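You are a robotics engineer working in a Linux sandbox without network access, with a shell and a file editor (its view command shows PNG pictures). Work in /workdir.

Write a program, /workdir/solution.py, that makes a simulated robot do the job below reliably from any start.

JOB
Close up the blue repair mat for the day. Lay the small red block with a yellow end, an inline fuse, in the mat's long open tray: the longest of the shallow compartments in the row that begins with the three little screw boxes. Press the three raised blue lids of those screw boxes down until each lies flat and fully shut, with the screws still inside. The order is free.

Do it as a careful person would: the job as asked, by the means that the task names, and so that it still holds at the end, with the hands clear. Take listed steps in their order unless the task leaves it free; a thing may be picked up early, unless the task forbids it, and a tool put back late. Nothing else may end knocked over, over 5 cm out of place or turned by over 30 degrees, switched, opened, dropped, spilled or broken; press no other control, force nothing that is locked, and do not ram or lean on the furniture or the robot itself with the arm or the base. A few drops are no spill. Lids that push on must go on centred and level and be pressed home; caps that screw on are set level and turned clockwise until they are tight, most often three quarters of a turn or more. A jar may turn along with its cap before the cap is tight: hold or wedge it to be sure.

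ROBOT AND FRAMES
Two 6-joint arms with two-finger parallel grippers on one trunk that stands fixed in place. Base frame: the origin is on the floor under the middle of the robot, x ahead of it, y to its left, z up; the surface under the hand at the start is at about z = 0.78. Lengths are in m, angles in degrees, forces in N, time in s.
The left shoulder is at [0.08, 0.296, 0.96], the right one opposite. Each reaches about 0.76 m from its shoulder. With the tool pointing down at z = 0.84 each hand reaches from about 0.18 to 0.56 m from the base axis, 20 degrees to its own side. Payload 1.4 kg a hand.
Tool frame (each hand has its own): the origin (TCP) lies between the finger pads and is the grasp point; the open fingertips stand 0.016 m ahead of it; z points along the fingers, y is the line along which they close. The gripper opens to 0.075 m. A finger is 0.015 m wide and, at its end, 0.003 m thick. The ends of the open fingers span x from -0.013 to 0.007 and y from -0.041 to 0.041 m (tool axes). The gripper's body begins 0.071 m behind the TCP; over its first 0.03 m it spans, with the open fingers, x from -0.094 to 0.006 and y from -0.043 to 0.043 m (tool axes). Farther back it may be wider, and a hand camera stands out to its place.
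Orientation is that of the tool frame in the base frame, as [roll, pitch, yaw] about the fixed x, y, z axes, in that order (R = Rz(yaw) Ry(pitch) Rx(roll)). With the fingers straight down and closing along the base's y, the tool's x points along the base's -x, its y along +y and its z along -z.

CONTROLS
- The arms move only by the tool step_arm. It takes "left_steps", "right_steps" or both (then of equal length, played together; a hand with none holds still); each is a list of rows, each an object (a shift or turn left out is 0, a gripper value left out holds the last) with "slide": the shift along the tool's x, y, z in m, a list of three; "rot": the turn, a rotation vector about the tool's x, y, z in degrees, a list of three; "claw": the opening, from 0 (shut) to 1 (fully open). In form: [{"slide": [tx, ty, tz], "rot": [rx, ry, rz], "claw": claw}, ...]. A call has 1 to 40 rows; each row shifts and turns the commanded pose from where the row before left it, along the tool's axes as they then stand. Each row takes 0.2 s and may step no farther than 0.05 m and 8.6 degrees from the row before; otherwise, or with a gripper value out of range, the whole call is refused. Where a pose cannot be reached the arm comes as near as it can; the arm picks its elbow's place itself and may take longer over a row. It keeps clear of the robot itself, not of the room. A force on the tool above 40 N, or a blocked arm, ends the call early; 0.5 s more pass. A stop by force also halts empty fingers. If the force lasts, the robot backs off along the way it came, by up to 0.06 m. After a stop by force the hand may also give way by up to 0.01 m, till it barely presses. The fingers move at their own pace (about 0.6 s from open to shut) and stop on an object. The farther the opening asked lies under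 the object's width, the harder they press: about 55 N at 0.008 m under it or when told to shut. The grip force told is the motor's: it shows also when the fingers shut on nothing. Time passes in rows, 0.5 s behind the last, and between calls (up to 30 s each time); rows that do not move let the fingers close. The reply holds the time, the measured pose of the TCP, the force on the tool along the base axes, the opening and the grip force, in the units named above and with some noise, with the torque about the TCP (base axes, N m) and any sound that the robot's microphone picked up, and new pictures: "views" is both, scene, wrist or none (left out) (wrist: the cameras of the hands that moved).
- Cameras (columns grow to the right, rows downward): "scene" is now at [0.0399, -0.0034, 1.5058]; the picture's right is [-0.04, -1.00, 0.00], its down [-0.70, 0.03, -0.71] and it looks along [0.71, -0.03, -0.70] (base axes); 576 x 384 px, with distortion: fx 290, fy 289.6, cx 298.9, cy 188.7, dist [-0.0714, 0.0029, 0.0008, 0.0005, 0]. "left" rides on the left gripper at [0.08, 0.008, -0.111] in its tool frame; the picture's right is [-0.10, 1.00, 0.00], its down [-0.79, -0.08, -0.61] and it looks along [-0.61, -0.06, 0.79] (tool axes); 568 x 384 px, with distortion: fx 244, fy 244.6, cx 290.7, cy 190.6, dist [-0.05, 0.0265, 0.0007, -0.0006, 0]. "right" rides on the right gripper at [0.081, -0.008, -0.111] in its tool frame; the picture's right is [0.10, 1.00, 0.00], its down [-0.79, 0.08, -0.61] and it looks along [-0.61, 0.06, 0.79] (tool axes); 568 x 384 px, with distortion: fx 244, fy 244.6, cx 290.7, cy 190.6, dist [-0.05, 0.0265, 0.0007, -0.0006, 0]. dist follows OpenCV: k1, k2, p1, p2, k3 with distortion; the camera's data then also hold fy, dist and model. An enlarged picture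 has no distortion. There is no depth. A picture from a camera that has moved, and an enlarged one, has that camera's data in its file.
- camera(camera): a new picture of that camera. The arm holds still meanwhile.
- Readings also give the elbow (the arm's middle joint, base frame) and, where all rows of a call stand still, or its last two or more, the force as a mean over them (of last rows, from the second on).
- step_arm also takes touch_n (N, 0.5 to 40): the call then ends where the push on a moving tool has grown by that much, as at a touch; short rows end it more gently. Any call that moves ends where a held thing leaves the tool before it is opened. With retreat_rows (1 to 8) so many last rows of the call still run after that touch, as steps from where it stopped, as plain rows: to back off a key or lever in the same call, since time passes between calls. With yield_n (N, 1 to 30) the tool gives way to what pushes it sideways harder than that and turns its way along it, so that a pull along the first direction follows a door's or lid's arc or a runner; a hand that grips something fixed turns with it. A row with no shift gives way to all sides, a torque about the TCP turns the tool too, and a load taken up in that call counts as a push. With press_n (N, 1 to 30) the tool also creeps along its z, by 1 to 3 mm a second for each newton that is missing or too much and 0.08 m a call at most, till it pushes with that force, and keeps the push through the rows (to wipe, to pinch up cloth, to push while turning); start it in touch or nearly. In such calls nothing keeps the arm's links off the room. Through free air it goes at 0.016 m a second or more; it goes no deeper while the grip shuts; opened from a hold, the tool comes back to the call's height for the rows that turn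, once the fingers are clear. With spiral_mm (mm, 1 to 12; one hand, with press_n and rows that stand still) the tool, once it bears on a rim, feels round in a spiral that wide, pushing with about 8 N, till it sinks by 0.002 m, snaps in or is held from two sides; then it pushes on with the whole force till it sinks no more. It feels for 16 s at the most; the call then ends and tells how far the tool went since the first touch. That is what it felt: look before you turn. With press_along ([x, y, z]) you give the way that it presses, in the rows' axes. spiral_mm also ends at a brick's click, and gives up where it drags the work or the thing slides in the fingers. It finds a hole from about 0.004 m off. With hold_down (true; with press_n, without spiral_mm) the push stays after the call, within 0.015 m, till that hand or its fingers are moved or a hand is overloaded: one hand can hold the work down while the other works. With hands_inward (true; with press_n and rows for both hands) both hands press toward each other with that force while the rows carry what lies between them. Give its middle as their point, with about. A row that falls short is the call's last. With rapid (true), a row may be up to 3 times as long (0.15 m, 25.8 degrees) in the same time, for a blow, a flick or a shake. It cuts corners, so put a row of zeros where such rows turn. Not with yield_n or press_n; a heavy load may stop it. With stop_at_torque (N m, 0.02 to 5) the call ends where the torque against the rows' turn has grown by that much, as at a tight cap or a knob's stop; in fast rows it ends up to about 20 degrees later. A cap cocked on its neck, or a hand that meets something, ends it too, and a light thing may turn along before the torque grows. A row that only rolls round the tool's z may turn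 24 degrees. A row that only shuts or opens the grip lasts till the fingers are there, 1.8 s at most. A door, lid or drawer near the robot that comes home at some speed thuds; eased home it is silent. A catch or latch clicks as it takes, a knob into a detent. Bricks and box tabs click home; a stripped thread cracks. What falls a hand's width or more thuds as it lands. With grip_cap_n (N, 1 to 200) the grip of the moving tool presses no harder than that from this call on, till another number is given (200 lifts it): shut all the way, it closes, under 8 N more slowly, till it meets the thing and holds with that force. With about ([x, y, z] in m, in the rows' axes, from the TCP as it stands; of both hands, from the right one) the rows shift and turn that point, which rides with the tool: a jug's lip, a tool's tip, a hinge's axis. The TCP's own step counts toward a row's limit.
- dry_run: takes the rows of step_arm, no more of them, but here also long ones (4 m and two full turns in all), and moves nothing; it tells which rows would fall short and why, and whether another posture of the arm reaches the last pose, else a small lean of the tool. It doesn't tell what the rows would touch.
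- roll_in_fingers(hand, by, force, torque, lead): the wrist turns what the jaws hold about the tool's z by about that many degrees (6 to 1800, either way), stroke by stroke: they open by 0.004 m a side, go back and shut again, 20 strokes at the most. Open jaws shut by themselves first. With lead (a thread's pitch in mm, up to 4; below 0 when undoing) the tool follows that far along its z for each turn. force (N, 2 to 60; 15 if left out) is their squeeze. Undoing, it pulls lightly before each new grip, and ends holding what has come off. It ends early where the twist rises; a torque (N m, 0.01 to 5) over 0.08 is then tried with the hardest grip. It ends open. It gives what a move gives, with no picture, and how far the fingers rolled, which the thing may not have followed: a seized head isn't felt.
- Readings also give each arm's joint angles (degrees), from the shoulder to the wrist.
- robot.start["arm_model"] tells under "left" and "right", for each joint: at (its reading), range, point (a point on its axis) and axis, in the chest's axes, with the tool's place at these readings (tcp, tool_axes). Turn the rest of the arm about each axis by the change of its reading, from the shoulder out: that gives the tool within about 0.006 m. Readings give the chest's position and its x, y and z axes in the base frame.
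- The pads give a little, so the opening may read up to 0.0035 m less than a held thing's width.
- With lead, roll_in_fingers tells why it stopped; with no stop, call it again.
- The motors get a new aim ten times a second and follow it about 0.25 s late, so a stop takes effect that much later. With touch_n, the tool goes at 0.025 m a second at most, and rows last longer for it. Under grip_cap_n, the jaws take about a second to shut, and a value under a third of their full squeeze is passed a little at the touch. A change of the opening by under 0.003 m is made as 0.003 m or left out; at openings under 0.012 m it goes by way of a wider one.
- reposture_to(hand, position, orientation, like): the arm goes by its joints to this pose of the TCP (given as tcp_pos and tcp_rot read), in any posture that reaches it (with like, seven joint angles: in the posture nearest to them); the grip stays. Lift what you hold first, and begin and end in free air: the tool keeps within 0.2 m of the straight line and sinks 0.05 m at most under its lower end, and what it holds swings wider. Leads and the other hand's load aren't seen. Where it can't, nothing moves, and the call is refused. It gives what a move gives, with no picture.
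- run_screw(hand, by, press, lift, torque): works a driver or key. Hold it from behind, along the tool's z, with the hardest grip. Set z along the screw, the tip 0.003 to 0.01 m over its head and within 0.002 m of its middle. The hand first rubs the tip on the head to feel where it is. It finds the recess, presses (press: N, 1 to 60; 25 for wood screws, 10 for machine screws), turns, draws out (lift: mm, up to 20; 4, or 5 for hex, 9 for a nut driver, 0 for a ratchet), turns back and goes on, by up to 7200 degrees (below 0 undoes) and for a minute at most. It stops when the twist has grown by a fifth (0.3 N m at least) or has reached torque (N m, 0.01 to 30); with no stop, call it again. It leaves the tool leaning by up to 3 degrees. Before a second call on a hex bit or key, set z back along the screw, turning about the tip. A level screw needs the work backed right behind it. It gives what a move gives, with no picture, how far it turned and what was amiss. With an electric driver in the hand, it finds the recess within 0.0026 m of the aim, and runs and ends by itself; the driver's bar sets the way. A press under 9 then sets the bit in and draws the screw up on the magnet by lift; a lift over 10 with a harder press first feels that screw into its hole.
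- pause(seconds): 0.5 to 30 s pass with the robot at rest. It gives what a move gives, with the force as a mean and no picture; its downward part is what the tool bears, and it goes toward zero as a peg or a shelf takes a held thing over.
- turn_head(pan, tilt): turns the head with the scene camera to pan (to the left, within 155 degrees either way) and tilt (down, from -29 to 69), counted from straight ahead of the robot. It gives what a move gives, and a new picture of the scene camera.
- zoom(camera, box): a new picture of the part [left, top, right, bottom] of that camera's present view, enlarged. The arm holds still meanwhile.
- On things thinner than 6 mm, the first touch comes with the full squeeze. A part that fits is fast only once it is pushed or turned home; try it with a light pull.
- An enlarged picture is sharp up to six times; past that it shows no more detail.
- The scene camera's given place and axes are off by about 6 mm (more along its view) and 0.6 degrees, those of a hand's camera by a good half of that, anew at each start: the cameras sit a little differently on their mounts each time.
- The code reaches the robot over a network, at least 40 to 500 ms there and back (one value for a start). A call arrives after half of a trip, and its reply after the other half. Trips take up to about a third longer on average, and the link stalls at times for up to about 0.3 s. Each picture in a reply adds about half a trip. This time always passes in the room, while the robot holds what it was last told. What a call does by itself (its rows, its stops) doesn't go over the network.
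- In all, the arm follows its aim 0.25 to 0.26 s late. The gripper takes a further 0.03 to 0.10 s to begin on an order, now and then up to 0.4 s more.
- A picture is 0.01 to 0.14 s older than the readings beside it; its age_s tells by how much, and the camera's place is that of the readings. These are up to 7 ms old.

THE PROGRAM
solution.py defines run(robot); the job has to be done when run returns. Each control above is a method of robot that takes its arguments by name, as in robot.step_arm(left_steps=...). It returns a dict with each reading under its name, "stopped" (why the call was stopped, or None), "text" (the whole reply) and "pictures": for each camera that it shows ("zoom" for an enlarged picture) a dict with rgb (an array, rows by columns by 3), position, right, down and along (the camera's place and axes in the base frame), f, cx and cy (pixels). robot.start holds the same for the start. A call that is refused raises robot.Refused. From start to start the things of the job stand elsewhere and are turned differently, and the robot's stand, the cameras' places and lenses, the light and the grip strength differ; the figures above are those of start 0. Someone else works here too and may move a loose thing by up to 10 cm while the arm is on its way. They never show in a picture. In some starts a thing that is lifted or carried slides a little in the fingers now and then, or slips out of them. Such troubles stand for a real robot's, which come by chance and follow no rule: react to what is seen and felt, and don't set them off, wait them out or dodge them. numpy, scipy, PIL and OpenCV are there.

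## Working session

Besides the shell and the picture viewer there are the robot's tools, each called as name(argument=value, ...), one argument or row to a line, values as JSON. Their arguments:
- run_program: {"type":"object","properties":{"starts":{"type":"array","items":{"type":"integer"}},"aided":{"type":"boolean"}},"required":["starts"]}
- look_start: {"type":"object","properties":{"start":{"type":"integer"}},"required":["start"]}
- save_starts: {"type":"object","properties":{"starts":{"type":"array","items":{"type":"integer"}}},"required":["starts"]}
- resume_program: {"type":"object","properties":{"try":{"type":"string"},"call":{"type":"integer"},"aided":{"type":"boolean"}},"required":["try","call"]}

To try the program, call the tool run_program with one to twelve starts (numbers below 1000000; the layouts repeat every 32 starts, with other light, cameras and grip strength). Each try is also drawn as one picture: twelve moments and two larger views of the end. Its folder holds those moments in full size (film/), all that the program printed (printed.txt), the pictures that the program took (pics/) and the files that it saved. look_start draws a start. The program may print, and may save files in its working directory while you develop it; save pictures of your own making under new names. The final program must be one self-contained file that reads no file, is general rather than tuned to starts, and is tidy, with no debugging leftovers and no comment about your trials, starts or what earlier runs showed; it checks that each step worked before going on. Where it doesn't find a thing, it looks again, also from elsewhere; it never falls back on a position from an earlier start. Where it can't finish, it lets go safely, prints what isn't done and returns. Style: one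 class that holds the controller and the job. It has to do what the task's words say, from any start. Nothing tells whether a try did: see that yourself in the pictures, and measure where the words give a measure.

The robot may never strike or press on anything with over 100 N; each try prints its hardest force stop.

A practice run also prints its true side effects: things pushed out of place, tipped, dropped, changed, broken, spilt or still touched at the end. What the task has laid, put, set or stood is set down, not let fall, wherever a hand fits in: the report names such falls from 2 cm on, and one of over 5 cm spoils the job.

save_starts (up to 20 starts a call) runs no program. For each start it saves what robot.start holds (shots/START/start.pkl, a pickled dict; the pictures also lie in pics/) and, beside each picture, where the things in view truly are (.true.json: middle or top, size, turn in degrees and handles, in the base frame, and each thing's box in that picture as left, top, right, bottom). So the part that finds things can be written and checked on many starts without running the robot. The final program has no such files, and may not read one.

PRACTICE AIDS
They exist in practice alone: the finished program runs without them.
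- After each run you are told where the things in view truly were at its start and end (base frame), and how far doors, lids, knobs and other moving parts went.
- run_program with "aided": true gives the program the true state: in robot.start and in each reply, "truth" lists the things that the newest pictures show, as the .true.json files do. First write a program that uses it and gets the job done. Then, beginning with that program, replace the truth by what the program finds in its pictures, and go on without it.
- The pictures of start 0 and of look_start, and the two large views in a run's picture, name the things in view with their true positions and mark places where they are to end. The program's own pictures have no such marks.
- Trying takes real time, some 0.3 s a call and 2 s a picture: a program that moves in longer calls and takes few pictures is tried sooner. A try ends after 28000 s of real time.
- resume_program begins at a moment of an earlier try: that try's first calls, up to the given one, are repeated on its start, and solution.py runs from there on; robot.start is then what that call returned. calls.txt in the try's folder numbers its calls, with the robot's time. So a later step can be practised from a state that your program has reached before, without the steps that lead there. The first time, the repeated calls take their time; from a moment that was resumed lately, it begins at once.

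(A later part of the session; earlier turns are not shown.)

run_program(
  starts=[59,37,58,34,61,62],
  aided=true,
)

```text
start 59: the program ran to its end; ended at 178 s after 131 calls; force stops 0; side effects: none; picture: runs/010_start59/film.png
truly, at the start (base frame, m): inline fuse middle [0.639, -0.034, 0.786], turned -123.0 degrees; long mat tray top [0.447, -0.089, 0.783], turned -90.0 degrees; first screw box lid middle [0.474, 0.178, 0.815], turned to 70.0 degrees (shut 0.0, open 150.0); second screw box lid middle [0.474, 0.138, 0.815], turned to 70.0 degrees (shut 0.0, open 150.0); third screw box lid middle [0.474, 0.097, 0.815], turned to 70.0 degrees (shut 0.0, open 150.0); silicone repair mat middle [0.335, 0.0, 0.784], turned -90.0 degrees; clockwise spare propeller middle [0.522, 0.419, 0.784], turned -40.0 degrees; propeller nut middle [0.651, 0.238, 0.818], turned -90.0 degrees; anticlockwise propeller middle [0.648, 0.25, 0.812], turned -90.0 degrees; front right motor middle [0.651, 0.238, 0.799], turned to -0.0 degrees (shut 0.0, open 360.0); propeller nut middle [0.654, 0.059, 0.818], turned -90.0 degrees; clockwise propeller middle [0.661, 0.068, 0.812], turned -90.0 degrees; front left motor middle [0.654, 0.059, 0.799], turned to -0.0 degrees (shut 0.0, open 360.0); propeller tray middle [0.527, -0.4, 0.789], turned -90.0 degrees; racing drone middle [0.718, 0.149, 0.824], turned -90.0 degrees; spare nut middle [0.597, 0.526, 0.786], turned -90.0 degrees
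truly, at the end (base frame, m): inline fuse middle [0.448, -0.086, 0.789], turned -92.0 degrees; long mat tray top [0.447, -0.089, 0.783], turned -90.0 degrees; first screw box lid middle [0.457, 0.178, 0.79], turned to -0.0 degrees (shut 0.0, open 150.0); second screw box lid middle [0.457, 0.138, 0.79], turned to -0.0 degrees (shut 0.0, open 150.0); third screw box lid middle [0.457, 0.097, 0.79], turned to -0.0 degrees (shut 0.0, open 150.0); clockwise spare propeller middle [0.522, 0.419, 0.784], turned -40.0 degrees; propeller tray middle [0.527, -0.4, 0.789], turned -90.0 degrees; propeller nut middle [0.651, 0.238, 0.818], turned -90.0 degrees; anticlockwise propeller middle [0.648, 0.25, 0.812], turned -90.0 degrees; silicone repair mat middle [0.335, 0.0, 0.784], turned -90.0 degrees; front right motor middle [0.651, 0.238, 0.799], turned to -0.0 degrees (shut 0.0, open 360.0); nut tray middle [0.617, 0.55, 0.789], turned -90.0 degrees; throttle stick middle [0.591, -0.718, 0.84], turned to -0.0 degrees (shut 0.0, open 48.0)
truly, parts that move: first screw box lid turns from 0 (shut) to 150 (open) degrees: 70 at the start, -0 to 70 on the way, -0 at the end; second screw box lid turns from 0 (shut) to 150 (open) degrees: 70 at the start, -0 to 70 on the way, -0 at the end; third screw box lid turns from 0 (shut) to 150 (open) degrees: 70 at the start, -0 to 70 on the way, -0 at the end; front right motor turns from 0 (shut) to 360 (open) degrees: -0 at the start, -0 to -0 on the way, -0 at the end; front left motor turns from 0 (shut) to 360 (open) degrees: -0 at the start, -0 to -0 on the way, -0 at the end; rear left motor turns from 0 (shut) to 360 (open) degrees: -0 at the start, -0 to -0 on the way, -0 at the end; battery connector turns from 0 (shut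) to 82 (open) degrees: 67.1 at the start, 67.1 to 67.1 on the way, 67.1 at the end; throttle stick turns from 0 (shut) to 48 (open) degrees: -0 at the start, -0 to -0 on the way, -0 at the end
Done: the lids are shut and the fuse lies in the tray.

start 37: the program ran to its end; ended at 176 s after 125 calls; force stops 0; side effects: none; picture: runs/010_start37/film.png
truly, at the start (base frame, m): inline fuse middle [0.602, -0.09, 0.786], turned 80.0 degrees; long mat tray top [0.447, -0.139, 0.783], turned -90.0 degrees; first screw box lid middle [0.474, 0.128, 0.815], turned to 70.0 degrees (shut 0.0, open 150.0); second screw box lid middle [0.474, 0.088, 0.815], turned to 70.0 degrees (shut 0.0, open 150.0); third screw box lid middle [0.474, 0.047, 0.815], turned to 70.0 degrees (shut 0.0, open 150.0); silicone repair mat middle [0.335, -0.05, 0.784], turned -90.0 degrees; propeller nut middle [0.654, 0.009, 0.818], turned -90.0 degrees; clockwise spare propeller middle [0.522, 0.369, 0.784], turned -40.0 degrees; clockwise propeller middle [0.661, 0.018, 0.812], turned -90.0 degrees; front left motor middle [0.654, 0.009, 0.799], turned to -0.0 degrees (shut 0.0, open 360.0); anticlockwise propeller middle [0.648, 0.2, 0.812], turned -90.0 degrees; front right motor middle [0.651, 0.188, 0.799], turned to -0.0 degrees (shut 0.0, open 360.0); propeller tray middle [0.527, -0.45, 0.789], turned -90.0 degrees
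truly, at the end (base frame, m): inline fuse middle [0.449, -0.129, 0.789], turned 90.0 degrees; long mat tray top [0.447, -0.139, 0.783], turned -90.0 degrees; first screw box lid middle [0.457, 0.128, 0.79], turned to -0.0 degrees (shut 0.0, open 150.0); second screw box lid middle [0.457, 0.088, 0.79], turned to -0.0 degrees (shut 0.0, open 150.0); third screw box lid middle [0.457, 0.047, 0.79], turned to -0.0 degrees (shut 0.0, open 150.0); clockwise spare propeller middle [0.522, 0.369, 0.784], turned -40.0 degrees; propeller tray middle [0.527, -0.45, 0.789], turned -90.0 degrees; nut tray middle [0.617, 0.5, 0.789], turned -90.0 degrees; propeller nut middle [0.651, 0.188, 0.818], turned -90.0 degrees; anticlockwise propeller middle [0.648, 0.2, 0.812], turned -90.0 degrees
truly, parts that move: first screw box lid turns from 0 (shut) to 150 (open) degrees: 70 at the start, -0 to 70 on the way, -0 at the end; second screw box lid turns from 0 (shut) to 150 (open) degrees: 70 at the start, -0 to 70 on the way, -0 at the end; third screw box lid turns from 0 (shut) to 150 (open) degrees: 70 at the start, -0 to 70 on the way, -0 at the end; front left motor turns from 0 (shut) to 360 (open) degrees: -0 at the start, -0 to -0 on the way, -0 at the end; front right motor turns from 0 (shut) to 360 (open) degrees: -0 at the start, -0 to -0 on the way, -0 at the end; battery connector turns from 0 (shut) to 82 (open) degrees: 67.1 at the start, 67.1 to 67.1 on the way, 67.1 at the end; rear left motor turns from 0 (shut) to 360 (open) degrees: -0 at the start, -0 to -0 on the way, -0 at the end
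Done: the lids are shut and the fuse lies in the tray.

start 58: the program ran to its end; ended at 168 s after 141 calls; force stops 0; side effects: none; picture: runs/010_start58/film.png
truly, at the start (base frame, m): inline fuse middle [0.658, -0.012, 0.786], turned 116.0 degrees; long mat tray top [0.497, -0.089, 0.783], turned -90.0 degrees; first screw box lid middle [0.524, 0.178, 0.815], turned to 70.0 degrees (shut 0.0, open 150.0); second screw box lid middle [0.524, 0.138, 0.815], turned to 70.0 degrees (shut 0.0, open 150.0); third screw box lid middle [0.524, 0.097, 0.815], turned to 70.0 degrees (shut 0.0, open 150.0); silicone repair mat middle [0.385, 0.0, 0.784], turned -90.0 degrees; clockwise spare propeller middle [0.572, 0.419, 0.784], turned -40.0 degrees; anticlockwise propeller middle [0.698, 0.25, 0.812], turned -90.0 degrees; front right motor middle [0.701, 0.238, 0.799], turned to -0.0 degrees (shut 0.0, open 360.0); propeller nut middle [0.704, 0.059, 0.818], turned -90.0 degrees; clockwise propeller middle [0.711, 0.068, 0.812], turned -90.0 degrees; front left motor middle [0.704, 0.059, 0.799], turned to -0.0 degrees (shut 0.0, open 360.0); propeller tray middle [0.577, -0.4, 0.789], turned -90.0 degrees
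truly, at the end (base frame, m): inline fuse middle [0.503, -0.106, 0.789], turned 103.0 degrees; long mat tray top [0.497, -0.089, 0.783], turned -90.0 degrees; first screw box lid middle [0.507, 0.178, 0.79], turned to -0.0 degrees (shut 0.0, open 150.0); second screw box lid middle [0.507, 0.138, 0.79], turned to -0.0 degrees (shut 0.0, open 150.0); third screw box lid middle [0.507, 0.097, 0.79], turned to -0.0 degrees (shut 0.0, open 150.0); clockwise spare propeller middle [0.572, 0.419, 0.784], turned -40.0 degrees; propeller tray middle [0.577, -0.4, 0.789], turned -90.0 degrees; silicone repair mat middle [0.385, 0.0, 0.784], turned -90.0 degrees
truly, parts that move: first screw box lid turns from 0 (shut) to 150 (open) degrees: 70 at the start, -0 to 70 on the way, -0 at the end; second screw box lid turns from 0 (shut) to 150 (open) degrees: 70 at the start, -0 to 70 on the way, -0 at the end; third screw box lid turns from 0 (shut) to 150 (open) degrees: 70 at the start, -0 to 70 on the way, -0 at the end; front right motor turns from 0 (shut) to 360 (open) degrees: -0 at the start, -0 to -0 on the way, -0 at the end; front left motor turns from 0 (shut) to 360 (open) degrees: -0 at the start, -21.4 to -0 on the way, -21.4 at the end; rear left motor turns from 0 (shut) to 360 (open) degrees: -0 at the start, -0 to -0 on the way, 0 at the end; battery connector turns from 0 (shut) to 82 (open) degrees: 67.1 at the start, 67.1 to 67.1 on the way, 67.1 at the end
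Done: the lids are shut and the fuse lies in the tray.

start 34: the program ran to its end; ended at 187 s after 123 calls; force stops 0; side effects: none; picture: runs/010_start34/film.png
truly, at the start (base frame, m): inline fuse middle [0.597, -0.073, 0.786], turned -39.0 degrees; long mat tray top [0.497, -0.189, 0.783], turned -90.0 degrees; first screw box lid middle [0.524, 0.078, 0.815], turned to 70.0 degrees (shut 0.0, open 150.0); second screw box lid middle [0.524, 0.038, 0.815], turned to 70.0 degrees (shut 0.0, open 150.0); third screw box lid middle [0.524, -0.003, 0.815], turned to 70.0 degrees (shut 0.0, open 150.0); silicone repair mat middle [0.385, -0.1, 0.784], turned -90.0 degrees; clockwise spare propeller middle [0.572, 0.319, 0.784], turned -40.0 degrees; propeller nut middle [0.701, 0.138, 0.818], turned -90.0 degrees; anticlockwise propeller middle [0.698, 0.15, 0.812], turned -90.0 degrees; front right motor middle [0.701, 0.138, 0.799], turned to -0.0 degrees (shut 0.0, open 360.0); propeller nut middle [0.704, -0.041, 0.818], turned -90.0 degrees; clockwise propeller middle [0.711, -0.032, 0.812], turned -90.0 degrees; front left motor middle [0.704, -0.041, 0.799], turned to -0.0 degrees (shut 0.0, open 360.0); propeller tray middle [0.577, -0.5, 0.789], turned -90.0 degrees; standoff middle [0.667, 0.449, 0.784], turned -90.0 degrees; nut tray middle [0.667, 0.45, 0.789], turned -90.0 degrees
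truly, at the end (base frame, m): inline fuse middle [0.498, -0.194, 0.789], turned 90.0 degrees; long mat tray top [0.497, -0.189, 0.783], turned -90.0 degrees; first screw box lid middle [0.507, 0.078, 0.79], turned to -0.0 degrees (shut 0.0, open 150.0); second screw box lid middle [0.507, 0.038, 0.79], turned to -0.0 degrees (shut 0.0, open 150.0); third screw box lid middle [0.507, -0.003, 0.79], turned to -0.0 degrees (shut 0.0, open 150.0); clockwise spare propeller middle [0.572, 0.319, 0.784], turned -40.0 degrees; propeller tray middle [0.577, -0.5, 0.789], turned -90.0 degrees; silicone repair mat middle [0.385, -0.1, 0.784], turned -90.0 degrees; nut tray middle [0.667, 0.45, 0.789], turned -90.0 degrees
truly, parts that move: first screw box lid turns from 0 (shut) to 150 (open) degrees: 70 at the start, -0 to 70 on the way, -0 at the end; second screw box lid turns from 0 (shut) to 150 (open) degrees: 70 at the start, -0 to 70 on the way, -0 at the end; third screw box lid turns from 0 (shut) to 150 (open) degrees: 70 at the start, -0 to 70 on the way, -0 at the end; front right motor turns from 0 (shut) to 360 (open) degrees: -0 at the start, -0 to -0 on the way, -0 at the end; front left motor turns from 0 (shut) to 360 (open) degrees: -0 at the start, -0 to -0 on the way, -0 at the end; battery connector turns from 0 (shut) to 82 (open) degrees: 67.1 at the start, 67.1 to 67.1 on the way, 67.1 at the end; rear left motor turns from 0 (shut) to 360 (open) degrees: -0 at the start, -0 to -0 on the way, -0 at the end
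Done: the lids are shut and the fuse lies in the tray.

start 61: the program ran to its end; ended at 204 s after 155 calls; force stops 0; side effects: none; picture: runs/010_start61/film.png
truly, at the start (base frame, m): inline fuse middle [0.639, -0.148, 0.786], turned 140.0 degrees; long mat tray top [0.447, -0.189, 0.783], turned -90.0 degrees; first screw box lid middle [0.474, 0.078, 0.815], turned to 70.0 degrees (shut 0.0, open 150.0); second screw box lid middle [0.474, 0.038, 0.815], turned to 70.0 degrees (shut 0.0, open 150.0); third screw box lid middle [0.474, -0.003, 0.815], turned to 70.0 degrees (shut 0.0, open 150.0); propeller tray middle [0.527, -0.5, 0.789], turned -90.0 degrees; clockwise spare propeller middle [0.522, 0.319, 0.784], turned -40.0 degrees; silicone repair mat middle [0.335, -0.1, 0.784], turned -90.0 degrees; propeller nut middle [0.651, 0.138, 0.818], turned -90.0 degrees; anticlockwise propeller middle [0.648, 0.15, 0.812], turned -90.0 degrees; front right motor middle [0.651, 0.138, 0.799], turned to -0.0 degrees (shut 0.0, open 360.0); spare nut middle [0.597, 0.426, 0.786], turned -90.0 degrees; spare nut middle [0.613, 0.412, 0.786], turned -67.0 degrees; propeller nut middle [0.654, -0.041, 0.818], turned -90.0 degrees; clockwise propeller middle [0.661, -0.032, 0.812], turned -90.0 degrees; front left motor middle [0.654, -0.041, 0.799], turned to -0.0 degrees (shut 0.0, open 360.0)
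truly, at the end (base frame, m): inline fuse middle [0.446, -0.201, 0.789], turned -88.0 degrees; long mat tray top [0.447, -0.189, 0.783], turned -90.0 degrees; first screw box lid middle [0.457, 0.078, 0.79], turned to -0.0 degrees (shut 0.0, open 150.0); second screw box lid middle [0.457, 0.038, 0.79], turned to -0.0 degrees (shut 0.0, open 150.0); third screw box lid middle [0.457, -0.003, 0.79], turned to -0.0 degrees (shut 0.0, open 150.0); clockwise spare propeller middle [0.522, 0.319, 0.784], turned -40.0 degrees; propeller tray middle [0.527, -0.5, 0.789], turned -90.0 degrees; nut tray middle [0.617, 0.45, 0.789], turned -90.0 degrees; silicone repair mat middle [0.335, -0.1, 0.784], turned -90.0 degrees
truly, parts that move: first screw box lid turns from 0 (shut) to 150 (open) degrees: 70 at the start, -0 to 70 on the way, -0 at the end; second screw box lid turns from 0 (shut) to 150 (open) degrees: 70 at the start, -0 to 70 on the way, -0 at the end; third screw box lid turns from 0 (shut) to 150 (open) degrees: 70 at the start, -0 to 70 on the way, -0 at the end; front right motor turns from 0 (shut) to 360 (open) degrees: -0 at the start, -0 to -0 on the way, -0 at the end; front left motor turns from 0 (shut) to 360 (open) degrees: -0 at the start, -0 to -0 on the way, -0 at the end; throttle stick turns from 0 (shut) to 48 (open) degrees: -0 at the start, -0 to -0 on the way, -0 at the end; arming switch turns from 0 (shut) to 40 (open) degrees: -0 at the start, -0 to -0 on the way, -0 at the end; battery connector turns from 0 (shut) to 82 (open) degrees: 67.1 at the start, 67.1 to 67.1 on the way, 67.1 at the end
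Looking again: the hand's camera doesn't find the fuse
Done: the lids are shut and the fuse lies in the tray.

start 62: the program ran to its end; ended at 175 s after 140 calls; force stops 0; side effects: none; picture: runs/010_start62/film.png
truly, at the start (base frame, m): inline fuse middle [0.559, -0.057, 0.786], turned 138.0 degrees; long mat tray top [0.447, -0.189, 0.783], turned -90.0 degrees; first screw box lid middle [0.474, 0.078, 0.815], turned to 70.0 degrees (shut 0.0, open 150.0); second screw box lid middle [0.474, 0.038, 0.815], turned to 70.0 degrees (shut 0.0, open 150.0); third screw box lid middle [0.474, -0.003, 0.815], turned to 70.0 degrees (shut 0.0, open 150.0); propeller tray middle [0.527, -0.5, 0.789], turned -90.0 degrees; clockwise spare propeller middle [0.522, 0.319, 0.784], turned -40.0 degrees; silicone repair mat middle [0.335, -0.1, 0.784], turned -90.0 degrees; propeller nut middle [0.651, 0.138, 0.818], turned -90.0 degrees; anticlockwise propeller middle [0.648, 0.15, 0.812], turned -90.0 degrees; front right motor middle [0.651, 0.138, 0.799], turned to -0.0 degrees (shut 0.0, open 360.0); propeller nut middle [0.654, -0.041, 0.818], turned -90.0 degrees; clockwise propeller middle [0.661, -0.032, 0.812], turned -90.0 degrees; nut tray middle [0.617, 0.45, 0.789], turned -90.0 degrees; throttle stick middle [0.591, -0.818, 0.84], turned to -0.0 degrees (shut 0.0, open 48.0); front left motor middle [0.654, -0.041, 0.799], turned to -0.0 degrees (shut 0.0, open 360.0)
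truly, at the end (base frame, m): inline fuse middle [0.445, -0.192, 0.789], turned 92.0 degrees; long mat tray top [0.447, -0.189, 0.783], turned -90.0 degrees; first screw box lid middle [0.457, 0.078, 0.79], turned to -0.0 degrees (shut 0.0, open 150.0); second screw box lid middle [0.457, 0.038, 0.79], turned to -0.0 degrees (shut 0.0, open 150.0); third screw box lid middle [0.457, -0.003, 0.79], turned to -0.0 degrees (shut 0.0, open 150.0); clockwise spare propeller middle [0.522, 0.319, 0.784], turned -40.0 degrees; propeller tray middle [0.527, -0.5, 0.789], turned -90.0 degrees; nut tray middle [0.617, 0.45, 0.789], turned -90.0 degrees; silicone repair mat middle [0.335, -0.1, 0.784], turned -90.0 degrees; pack checker middle [0.647, 0.6, 0.795], turned -90.0 degrees; propeller nut middle [0.651, 0.138, 0.818], turned -90.0 degrees
truly, parts that move: first screw box lid turns from 0 (shut) to 150 (open) degrees: 70 at the start, -0 to 70 on the way, -0 at the end; second screw box lid turns from 0 (shut) to 150 (open) degrees: 70 at the start, -0 to 70 on the way, -0 at the end; third screw box lid turns from 0 (shut) to 150 (open) degrees: 70 at the start, -0 to 70 on the way, -0 at the end; front right motor turns from 0 (shut) to 360 (open) degrees: -0 at the start, -0 to -0 on the way, -0 at the end; throttle stick turns from 0 (shut) to 48 (open) degrees: -0 at the start, -0 to -0 on the way, -0 at the end; front left motor turns from 0 (shut) to 360 (open) degrees: -0 at the start, -0 to -0 on the way, -0 at the end; arming switch turns from 0 (shut) to 40 (open) degrees: -0 at the start, -0 to -0 on the way, -0 at the end; battery connector turns from 0 (shut) to 82 (open) degrees: 67.1 at the start, 67.1 to 67.1 on the way, 67.1 at the end
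Looking again: the hand's camera doesn't find the fuse
Done: the lids are shut and the fuse lies in the tray.
```

```bash
cd /workdir && wc -l main.py dev.py && sed -n 1,420p main.py
```

```text
  897 main.py
   48 dev.py
  945 total
"""Shuts the repair mat's three screw boxes and lays the inline fuse in its long tray.

The head camera finds the mat and the fuse. Each hand then corrects its own pose by fitting the
mat's rims in its camera, and finds heights by touch.

A "pose" is [x, y, z, yaw, pitch, roll] of the fingertips in the base frame (m, degrees); at zero
angles the fingers point down, and a positive pitch points them ahead. A "frame" is a 4 x 4 matrix.
"""
import itertools
import re

import cv2
import numpy as np
from scipy.optimize import least_squares
from scipy.spatial import cKDTree
from scipy.spatial.transform import Rotation

HANDS = ("left", "right")
BENCH_Z = 0.78
PARK = {"left": [0.30, 0.38, 0.97, 0, 0, 0], "right": [0.28, -0.46, 0.97, 0, 0, 0]}
ELBOW_RESERVE = 0.014   # an arm that is stretched farther sways and misreads its forces
HEAD_VIEWS = ((-6, 56), (-28, 52), (18, 52), (-6, 42), (-6, 68))

# The gripper, in its tool frame.
FINGERS_DOWN = np.diag([-1.0, 1.0, -1.0])
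TIP = np.array([0.0, 0.0, 0.016])
TIP_CORNER = np.array([0.003, 0.0015, 0.016])   # as the hand camera sees it; y is added to half the gap
FULL_GAP = 0.075
FINGER_HULL = np.array([[0.006, 0.003, 0.016], [-0.008, 0.003, 0.016], [0.006, 0.007, -0.004],
                        [-0.020, 0.007, -0.004], [0.006, 0.018, -0.029], [-0.045, 0.018, -0.029]])
BODY_HULL = np.array([[-0.094, 0.043, -0.071], [-0.094, -0.043, -0.071], [0.092, 0.0, -0.102]])

# The mat, in its own frame: origin over its middle at the height of the rims, x toward the boxes.
MAT_HALF = np.array([0.150, 0.225])
MAT_HEIGHT = 0.009
FLOOR_DEPTH = 0.006
POCKETS = ((0.1012, 0.1408, 0.1976, 0.2199), (0.1012, 0.1408, 0.1605, 0.1949),
           (0.1012, 0.1408, 0.1205, 0.1559), (0.1012, 0.1408, 0.0785, 0.1159),
           (0.0960, 0.1393, -0.0075, 0.0736), (0.0853, 0.1388, -0.1746, -0.0316),
           (0.0619, 0.0924, 0.1555, 0.2198), (0.0619, 0.0924, 0.0486, 0.1516),
           (0.0619, 0.0924, -0.0278, 0.0445))
# Edges as (from, to, height, direction away from the upper side).
OUTLINE = (((0.1495, -0.177), (0.1495, 0.070), 0, (1, 0)), ((0.1495, 0.205), (0.1495, 0.223), 0, (1, 0)),
           ((0.1495, -0.220), (0.1495, -0.183), -0.004, (1, 0)), ((0.060, 0.2245), (0.148, 0.2245), -0.001, (0, 1)),
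           ((-0.145, 0.2245), (0.055, 0.2245), -0.004, (0, 1)), ((-0.145, -0.2245), (0.145, -0.2245), -0.004, (0, -1)),
           ((-0.15, -0.22), (-0.15, 0.22), -0.006, (-1, 0)))
LEDGES = (((0.058, -0.030), (0.058, 0.222), 0, (-1, 0)), ((0.080, -0.177), (0.080, -0.035), 0, (-1, 0)),
          ((0.082, -0.179), (0.146, -0.179), 0, (0, -1)), ((0.060, -0.0324), (0.078, -0.0324), 0, (0, -1)),
          ((0.089, -0.157), (0.134, -0.157), 0, (0, 1)), ((0.089, -0.1635), (0.134, -0.1635), 0, (0, -1)))
# Searches for the mat: how far the camera may be off (shifts, then turns), the reach, and the tilts, turns and lifts to try.
HEAD_SEARCH = (np.array([0.04, 0.04, 0.015, 0.012, 0.012, 0.06]), 0.045,
               list(itertools.product([0], [0], (-3, -1.5, 0, 1.5, 3), (-0.012, 0, 0.012))))
WIDE_SEARCH = (np.array([0.015, 0.015, 0.008, 0.06, 0.06, 0.06]), 0.045,
               list(itertools.product((-4, 0, 4), (-4, 0, 4), (-6, -3, 0, 3, 6), (-0.008, 0, 0.008))))
NEAR_SEARCH = (np.array([0.004, 0.004, 0.003, 0.02, 0.02, 0.02]), 0.012,
               list(itertools.product((-1.5, 1.5), (-1.5, 1.5), (-1.5, 0, 1.5), [0])))
TRAY_MIDDLE = np.array([0.112, -0.091, -FLOOR_DEPTH])
TRAY_HALF = np.array([0.026, 0.058])
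HINGE_X = 0.149
LID_Y = (0.178, 0.138, 0.097)
LID_LENGTH = 0.049
RESTING_FORCE = 8
MOST_FORCE = 34

# The fuse, in its own frame (x toward the yellow end): rounded boxes as (middle, half size, radius).
FUSE_SIZE = np.array([0.053, 0.020, 0.013])
FUSE_PARTS = (((-0.0066, 0, 0), (0.0199, 0.0099, 0.0068), 0.003), ((0.0199, 0, 0), (0.0066, 0.0082, 0.0054), 0.002))
CORNERS = np.array(list(itertools.product((-1, 1), repeat=3)))
BEARINGS = np.array([[np.cos(a), np.sin(a)] for a in np.radians(np.arange(0, 360, 7.5))])
HOVER = 0.06
CARRY = 0.032


def frame(rotation, position):
    result = np.eye(4)
    result[:3, :3], result[:3, 3] = rotation, position
    return result


def inverse(t):
    return frame(t[:3, :3].T, -t[:3, :3].T @ t[:3, 3])


def apply(t, points):
    return np.asarray(points) @ t[:3, :3].T + t[:3, 3]


def nudge(change, about):
    """The motion that turns by the rotation vector change[3:] about a point and shifts by change[:3]."""
    turn = Rotation.from_rotvec(change[3:]).as_matrix()
    return frame(turn, change[:3] + about - turn @ about)


def difference(new, old, point):
    """The change, as nudge takes it, that brings a point of the frame old to its place in new."""
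    return np.r_[apply(new, point) - apply(old, point), Rotation.from_matrix(new[:3, :3] @ old[:3, :3].T).as_rotvec()]


def level_frame(position, yaw, roll=0):
    return frame(Rotation.from_euler("ZX", [yaw, roll], degrees=True).as_matrix(), position)


def heading(t):
    return np.degrees(np.arctan2(t[1, 0], t[0, 0]))


def wrap(angle):
    return (angle + 180) % 360 - 180


def tool_axes(poses):
    return Rotation.from_euler("ZYX", np.asarray(poses)[..., 3:] * [1, -1, 1], degrees=True).as_matrix() @ FINGERS_DOWN


def tool_frame(pose):
    axes = tool_axes(pose)
    return frame(axes, pose[:3] - axes @ TIP)


def raised(pose, height):
    return np.asarray(pose) + [0, 0, height, 0, 0, 0]


def camera_frame(picture):
    return frame(np.column_stack([picture["right"], picture["down"], picture["along"]]), picture["position"])


def project(picture, camera, points):
    """Pixels of points; those that the lens can't see land far outside the picture."""
    local = (np.asarray(points) - camera[:3, 3]) @ camera[:3, :3]
    x, y = (np.clip(local[..., i] / np.maximum(local[..., 2], 1e-3), -2, 2) for i in (0, 1))
    k1, k2, p1, p2, _ = picture.get("dist", np.zeros(5))
    r2 = x * x + y * y
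    gain = 1 + k1 * r2 + k2 * r2 * r2
    u = x * gain + 2 * p1 * x * y + p2 * (r2 + 2 * x * x)
    v = y * gain + p1 * (r2 + 2 * y * y) + 2 * p2 * x * y
    pixels = np.stack([picture["cx"] + picture["f"] * u, picture["cy"] + picture.get("fy", picture["f"]) * v], -1)
    pixels[(local[..., 2] < 0.02) | (r2 > 3)] = -1000
    return pixels


def on_plane(picture, camera, pixels, height):
    """Where the rays through pixels meet a level plane; NaN for rays that miss it."""
    lens = np.array([[picture["f"], 0, picture["cx"]], [0, picture.get("fy", picture["f"]), picture["cy"]], [0, 0, 1]])
    flat = cv2.undistortPoints(np.asarray(pixels, float).reshape(-1, 1, 2), lens,
                               np.asarray(picture.get("dist", np.zeros(5)), float))[:, 0]
    rays = np.c_[flat, np.ones(len(flat))] @ camera[:3, :3].T
    rays[rays[:, 2] > -0.05] = np.nan
    return camera[:3, 3] + rays * ((height - camera[2, 3]) / rays[:, 2:])


def sample(layer, pixels):
    pixels = pixels.astype(np.float32)
    return cv2.remap(layer, pixels[..., 0], pixels[..., 1], cv2.INTER_LINEAR, borderValue=(np.nan,) * 4)


def channels(picture):
    return cv2.GaussianBlur(picture["rgb"].astype(np.float32), (0, 0), 0.6).transpose(2, 0, 1)


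def mat_layers(picture):
    """For each pixel: how blue it is (0 to 1), and the logarithm of its brightness."""
    r, g, b = channels(picture)
    blue = np.clip((np.minimum(b - r, 1.8 * (g - r)) / (r + g + b + 40) - 0.08) / 0.16, 0, 1)
    return np.dstack([blue, np.log(g + b + 10)])


def fuse_masks(picture):
    """The pixels that are red, those that are yellow, and those that may be red under glare."""
    r, g, b = channels(picture)
    warmth, hue = (r - b) / (r + 25), (g - b) / np.maximum(r - b, 1)
    red = (warmth > 0.40) & (hue < 0.3)
    glare = (warmth > 0.2) & (hue < 0.4) & (r > (0.5 * np.median(r[red]) if red.any() else 255))
    return red, (warmth > 0.5) & (hue >= 0.3), glare & (warmth < 0.5)


def cleaned(mask, size):
    return cv2.morphologyEx(mask.astype(np.uint8), cv2.MORPH_OPEN, np.ones((size, size), np.uint8))


def distance_from(mask):
    return cv2.distanceTransform((~mask).astype(np.uint8), cv2.DIST_L2, 3)


def touching(labels, region):
    """The labelled patches that reach into a region."""
    return np.isin(labels, labels[region & (labels > 0)])


def edge_strength(upper, lower):
    """How much two samples of mat_layers look like the sides of a rim, and of the mat's outline."""
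    rim = np.tanh((upper[..., 1] - lower[..., 1]) / 0.2) * np.minimum(upper[..., 0], lower[..., 0]) ** 2
    return np.nan_to_num(rim), np.nan_to_num(upper[..., 0] - lower[..., 0])


class RepairMatJob:
    """The controller and the job. A step that fails raises RuntimeError, and the job looks afresh."""

    def __init__(self, robot):
        self.robot = robot
        self.state = robot.start
        self.given_mount = {hand: inverse(self.read_frame(hand)) @ camera_frame(robot.start["pictures"][hand])
                            for hand in HANDS}
        self.mount = {}                                    # hand cameras in the tool frame, once calibrated
        self.error = {hand: np.zeros(6) for hand in HANDS}  # from the read tool frame to the true one
        self.edge_points, self.edge_normals, self.on_outline = self.mat_edges()
        self.scene = self.scene_camera = self.mat = None
        self.clicks = 0
        self.pressed_home = set()
        self.holding = None

    # ---------------------------------------------------------------- moving

    def read_frame(self, hand):
        axes = Rotation.from_euler("xyz", self.state[hand + "_tcp_rot"], degrees=True).as_matrix()
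        return frame(axes, self.state[hand + "_tcp_pos"])

    def corrected(self, hand, tool, sign=1):
        """The true tool frame for a read one; with sign -1 the other way round."""
        return nudge(sign * self.error[hand], apply(tool, TIP)) @ tool

    def pose(self, hand):
        tool = self.corrected(hand, self.read_frame(hand))
        angles = Rotation.from_matrix(tool[:3, :3] @ FINGERS_DOWN).as_euler("ZYX", degrees=True)
        return np.r_[apply(tool, TIP), angles * [1, -1, 1]]

    def gap(self, hand):
        return self.state[hand + "_finger_gap"]

    def load(self, hand):
        """How hard the hand bears down (N)."""
        return self.state[hand + "_force"][2]

    def move(self, hand, *way, gap=None, pace=0.03):
        """Goes through poses at pace m a row, as near to them as the arm reaches. Counts the clicks it hears."""
        poses = [self.pose(hand)]
        for goal in np.array(way, float):
            step = np.abs(goal - poses[-1])
            count = int(max(np.linalg.norm(step[:3]) / pace, step[3:].sum() / 7)) + 1
            poses += list(np.linspace(poses[-1], goal, count + 1)[1:])
        poses = self.within_reach(hand, np.array(poses[1:]))
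        rows, last = [], self.read_frame(hand)
        for pose in poses[:40]:
            tool = self.corrected(hand, tool_frame(pose), -1)
            step, last = inverse(last) @ tool, tool
            rows.append({"slide": step[:3, 3].tolist(),
                         "rot": Rotation.from_matrix(step[:3, :3]).as_rotvec(degrees=True).tolist()})
        if gap is not None:
            rows[0]["claw"] = min(gap / FULL_GAP, 1.0)
        self.state = self.robot.step_arm(**{hand + "_steps": rows})
        clicked = "click" in self.state["text"]
        self.clicks += clicked
        if self.state["stopped"] and clicked:   # the jolt of a lid that snaps shut
            return
        if self.state["stopped"]:
            raise RuntimeError(f"the {hand} hand was {self.state['stopped']}")
        short = re.search(r"out of reach.*?row (\d+)", self.state["text"])
        done = int(short.group(1)) if short else len(rows)
        if done < len(poses):
            self.move(hand, *poses[done:], pace=pace * 1.01)

    def set_gap(self, hand, gap):
        self.state = self.robot.step_arm(**{hand + "_steps": [{"claw": min(gap / FULL_GAP, 1.0)}, {}, {}]})

    def touch_down(self, hand, goal):
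        """Lowers the fingertips to goal, or till the hand bears on something. Tells the height that is left."""
        for _ in range(16):
            height = self.pose(hand)[2] - goal[2]
            if height < 0.002 or self.load(hand) > RESTING_FORCE:
                break
            self.move(hand, raised(goal, max(height - 0.006, -0.002)), pace=0.003)
        return self.pose(hand)[2] - goal[2]

    def rise(self, hand, level):
        """Goes straight up till the fingertips are about at level; a hand that bears down has to be eased first."""
        goal = self.pose(hand)
        goal[2] = level
        for _ in range(4):
            if self.pose(hand)[2] > level - 0.008:
                break
            self.move(hand, goal, pace=0.015)

    def park(self, hand):
        if np.linalg.norm(self.pose(hand)[:3] - PARK[hand][:3]) > 0.03:
            self.rise(hand, BENCH_Z + 0.10)
            self.move(hand, PARK[hand], pace=0.035)

    def within_reach(self, hand, poses):
        """The poses, with those that lie too far out drawn in toward the shoulder."""
        shoulder = np.add(self.robot.start["arm_model"][hand]["point"][0], self.robot.start["chest position"])
        inward = shoulder[:2] - poses[:, :2]
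        for _ in range(30):
            poses[:, :2] += 0.003 * inward * (self.reach_margins(hand, poses)[:2].min(0) < 0)[:, None]
        return poses

    def reach_margins(self, hand, poses):
        """How far poses lie inside the range of the elbow, the wrist's pitch and its spin; a degree counts as 2 mm."""
        model = self.robot.start["arm_model"][hand]
        chest = np.array(self.robot.start["chest position"])
        base, shoulder, _, elbow, wrist, cross, spindle = np.array(model["point"]) + chest
        spin = np.array(model["axis"][6])
        centre = spindle + spin * ((cross - spindle) @ spin)
        offset = np.array(model["tool_axes"]) @ (centre - chest - model["tcp"])
        upper, fore, link = (np.linalg.norm(v) for v in (elbow - shoulder, wrist - elbow, centre - wrist))
        at = model["at"]
        forearm_bend = at[1] + at[3] - np.degrees(np.arccos((wrist - elbow)[2] / fore))

        axes = Rotation.from_rotvec(-self.error[hand][3:]).as_matrix() @ tool_axes(poses)
        place = poses[:, :3] - self.error[hand][:3] + axes @ (offset - TIP)
        out = place[:, :2] - base[:2]
        radius = np.linalg.norm(out, axis=1)
        out = out / radius[:, None]
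        side = np.c_[-out[:, 1], out[:, 0], np.zeros(len(out))]
        lean = np.arctan2((axes[:, :2, 2] * out).sum(1), axes[:, 2, 2]) % (2 * np.pi)
        ahead = radius - np.linalg.norm((shoulder - base)[:2]) - link * np.sin(lean)
        above = place[:, 2] - shoulder[2] - link * np.cos(lean)
        span = np.hypot(ahead, above)
        inner = np.arccos(np.clip((span ** 2 + fore ** 2 - upper ** 2) / (2 * span * fore), -1, 1))
        wrist_pitch = np.degrees(lean - np.arctan2(ahead, above) - inner) - forearm_bend
        wrist_spin = np.degrees(np.arctan2((axes[:, :, 0] * side).sum(1), (axes[:, :, 1] * side).sum(1)))
        return np.array([upper + fore - span - ELBOW_RESERVE,
                         0.002 * (model["range"][4][1] - np.abs(wrist_pitch)),
                         0.002 * (model["range"][6][1] - np.abs(wrist_spin))])

    # ---------------------------------------------------------------- pictures

    def enlarge(self, name, picture, pixels, margin):
        """An enlarged picture that holds the given pixels of that camera's plain picture."""
        size = np.array(picture["rgb"].shape[1::-1])
        low, high = pixels.min(0) - margin, pixels.max(0) + margin
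        box = size * np.clip(((high - low) / size).max(), 1 / 6, 1)
        corner = np.clip((low + high - box) / 2, 0, size - box)
        return self.robot.zoom(camera=name, box=[int(v) for v in (*corner, *(corner + box))])["pictures"]["zoom"]

    def hand_picture(self, hand):
        """A picture from the hand's camera, once the arm has stopped swaying."""
        self.state = self.robot.pause(seconds=1.0)
        return self.robot.camera(camera=hand)["pictures"][hand]

    def read_frame_of(self, hand, picture):
        return camera_frame(picture) @ inverse(self.given_mount[hand])

    def hand_camera(self, hand, picture):
        return self.corrected(hand, self.read_frame_of(hand, picture)) @ self.mount[hand]

    # ---------------------------------------------------------------- the mat

    @staticmethod
    def mat_edges():
        """Points on the mat's edges, their normals, and which of them lie on its outline."""
        edges = [(*edge, True) for edge in OUTLINE] + [(*edge, False) for edge in LEDGES]
        for x0, x1, y0, y1 in POCKETS:
            edges += [((x, y0 + 0.002), (x, y1 - 0.002), 0, (n, 0), False) for x, n in ((x0, 1), (x1, -1))]
            edges += [((x0 + 0.002, y), (x1 - 0.002, y), 0, (0, n), False) for y, n in ((y0, 1), (y1, -1))]
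        rows = np.array([[*point, height, *normal, 0, outline] for a, b, height, normal, outline in edges
                         for point in np.linspace(a, b, max(2, int(np.hypot(*np.subtract(a, b)) / 0.006)))])
        return rows[:, :3], rows[:, 3:6], rows[:, 6] > 0

    def mat_guesses(self, picture, layers, camera, reach, turns):
        """The camera frames that fit best when the mat is tried at many shifts, for each of turns."""
        cell = 0.0015
        cells = int(reach / cell)
        low = -(MAT_HALF + reach + 0.03)
        x, y = np.meshgrid(*(np.arange(v, -v, cell) for v in low), indexing="ij")
        top = sample(layers, project(picture, camera, np.dstack([x, y, 0 * x])))
        maps = []
        for axis, sign in ((0, 1), (0, -1), (1, 1), (1, -1)):
            for strength in edge_strength(np.roll(top, sign, axis), np.roll(top, -sign, axis)):
                strength = cv2.GaussianBlur(cv2.dilate(np.maximum(strength, 0), np.ones((3, 3))), (0, 0), 1)
                maps.append(strength - cv2.blur(strength, (21, 21)))
        windows = np.lib.stride_tricks.sliding_window_view(np.array(maps), (2 * cells + 1,) * 2, axis=(1, 2))
        nx, ny = self.edge_normals[:, :2].T
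        kind = 2 * np.where(nx != 0, nx < 0, 2 + (ny < 0)) + self.on_outline
        eye = camera[:3, 3]
        middle = (eye - camera[:3, 2] * eye[2] / min(camera[2, 2], -0.8)) * [1, 1, 0]
        found = []
        for turn in turns:
            motion = nudge(np.r_[0, 0, turn[3], np.radians(turn[:3])], middle)
            points = apply(motion, self.edge_points)
            points = eye + (points - eye) * eye[2] / (eye[2] - points[:, 2:])
            index = np.round((points[:, :2] - low) / cell).astype(int) - cells
            inside = ((index >= 0) & (index < windows.shape[1:3])).all(1)
            score = windows[kind[inside], index[inside, 0], index[inside, 1]].sum(0)
            shift = (np.array(np.unravel_index(score.argmax(), score.shape)) - cells) * cell
            found.append((score.max(), inverse(frame(np.eye(3), [*shift, 0]) @ motion) @ camera))
        return [guess for _, guess in sorted(found, key=lambda item: -item[0])[:4]]

    def edge_offsets(self, picture, layers, camera, reach):
        """How far along its normal each edge point shows in the picture, and how clearly."""
        offsets = np.linspace(-reach, reach, 25)
        upper, lower = (sample(layers, project(picture, camera, self.edge_points[:, None]
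                                               + (offsets + side)[:, None] * self.edge_normals[:, None]))
                        for side in (-0.001, 0.001))
        rim, outline = edge_strength(upper, lower)
        strength = np.where(self.on_outline[:, None], outline, rim)
        best = (strength * (1 - 0.3 * (offsets / reach) ** 2)).argmax(1)
        return offsets[best], strength[np.arange(len(best)), best]

    def fit_mat(self, picture, prior, pivot, spread, reach, turns):
        """The camera's frame in the mat's frame, or None.

        spread tells how far the prior may be off: shifts of pivot (a point in the camera's frame), then turns.
        """
        layers = mat_layers(picture)
        best, best_score = None, 0
        for camera in [prior] + self.mat_guesses(picture, layers, prior, reach, turns):
            for width in (0.005, 0.004, 0.003, 0.002, 0.002):
                offsets, strength = self.edge_offsets(picture, layers, camera, width)
                use = strength > 0.15
                points, slope, offsets = self.edge_points[use], self.edge_normals[use], offsets[use]
                rays = points - camera[:3, 3]
                slope[:, 2] = -(slope * rays).sum(1) / rays[:, 2]
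                about = apply(camera, pivot)
                jacobian = -np.hstack([slope, np.cross(points - about, slope)])
                drift, change = difference(camera, prior, pivot), np.zeros(6)
                for _ in range(5):
                    weight = np.sqrt(np.minimum(strength[use] / 0.6, 1)) / 0.002 ** 2
                    weight /= 1 + (3 * (jacobian @ change - offsets) / width) ** 2
                    change = np.linalg.solve(jacobian.T @ (jacobian * weight[:, None]) + np.diag(spread ** -2.0),
                                             jacobian.T @ (weight * offsets) - drift / spread ** 2)
```

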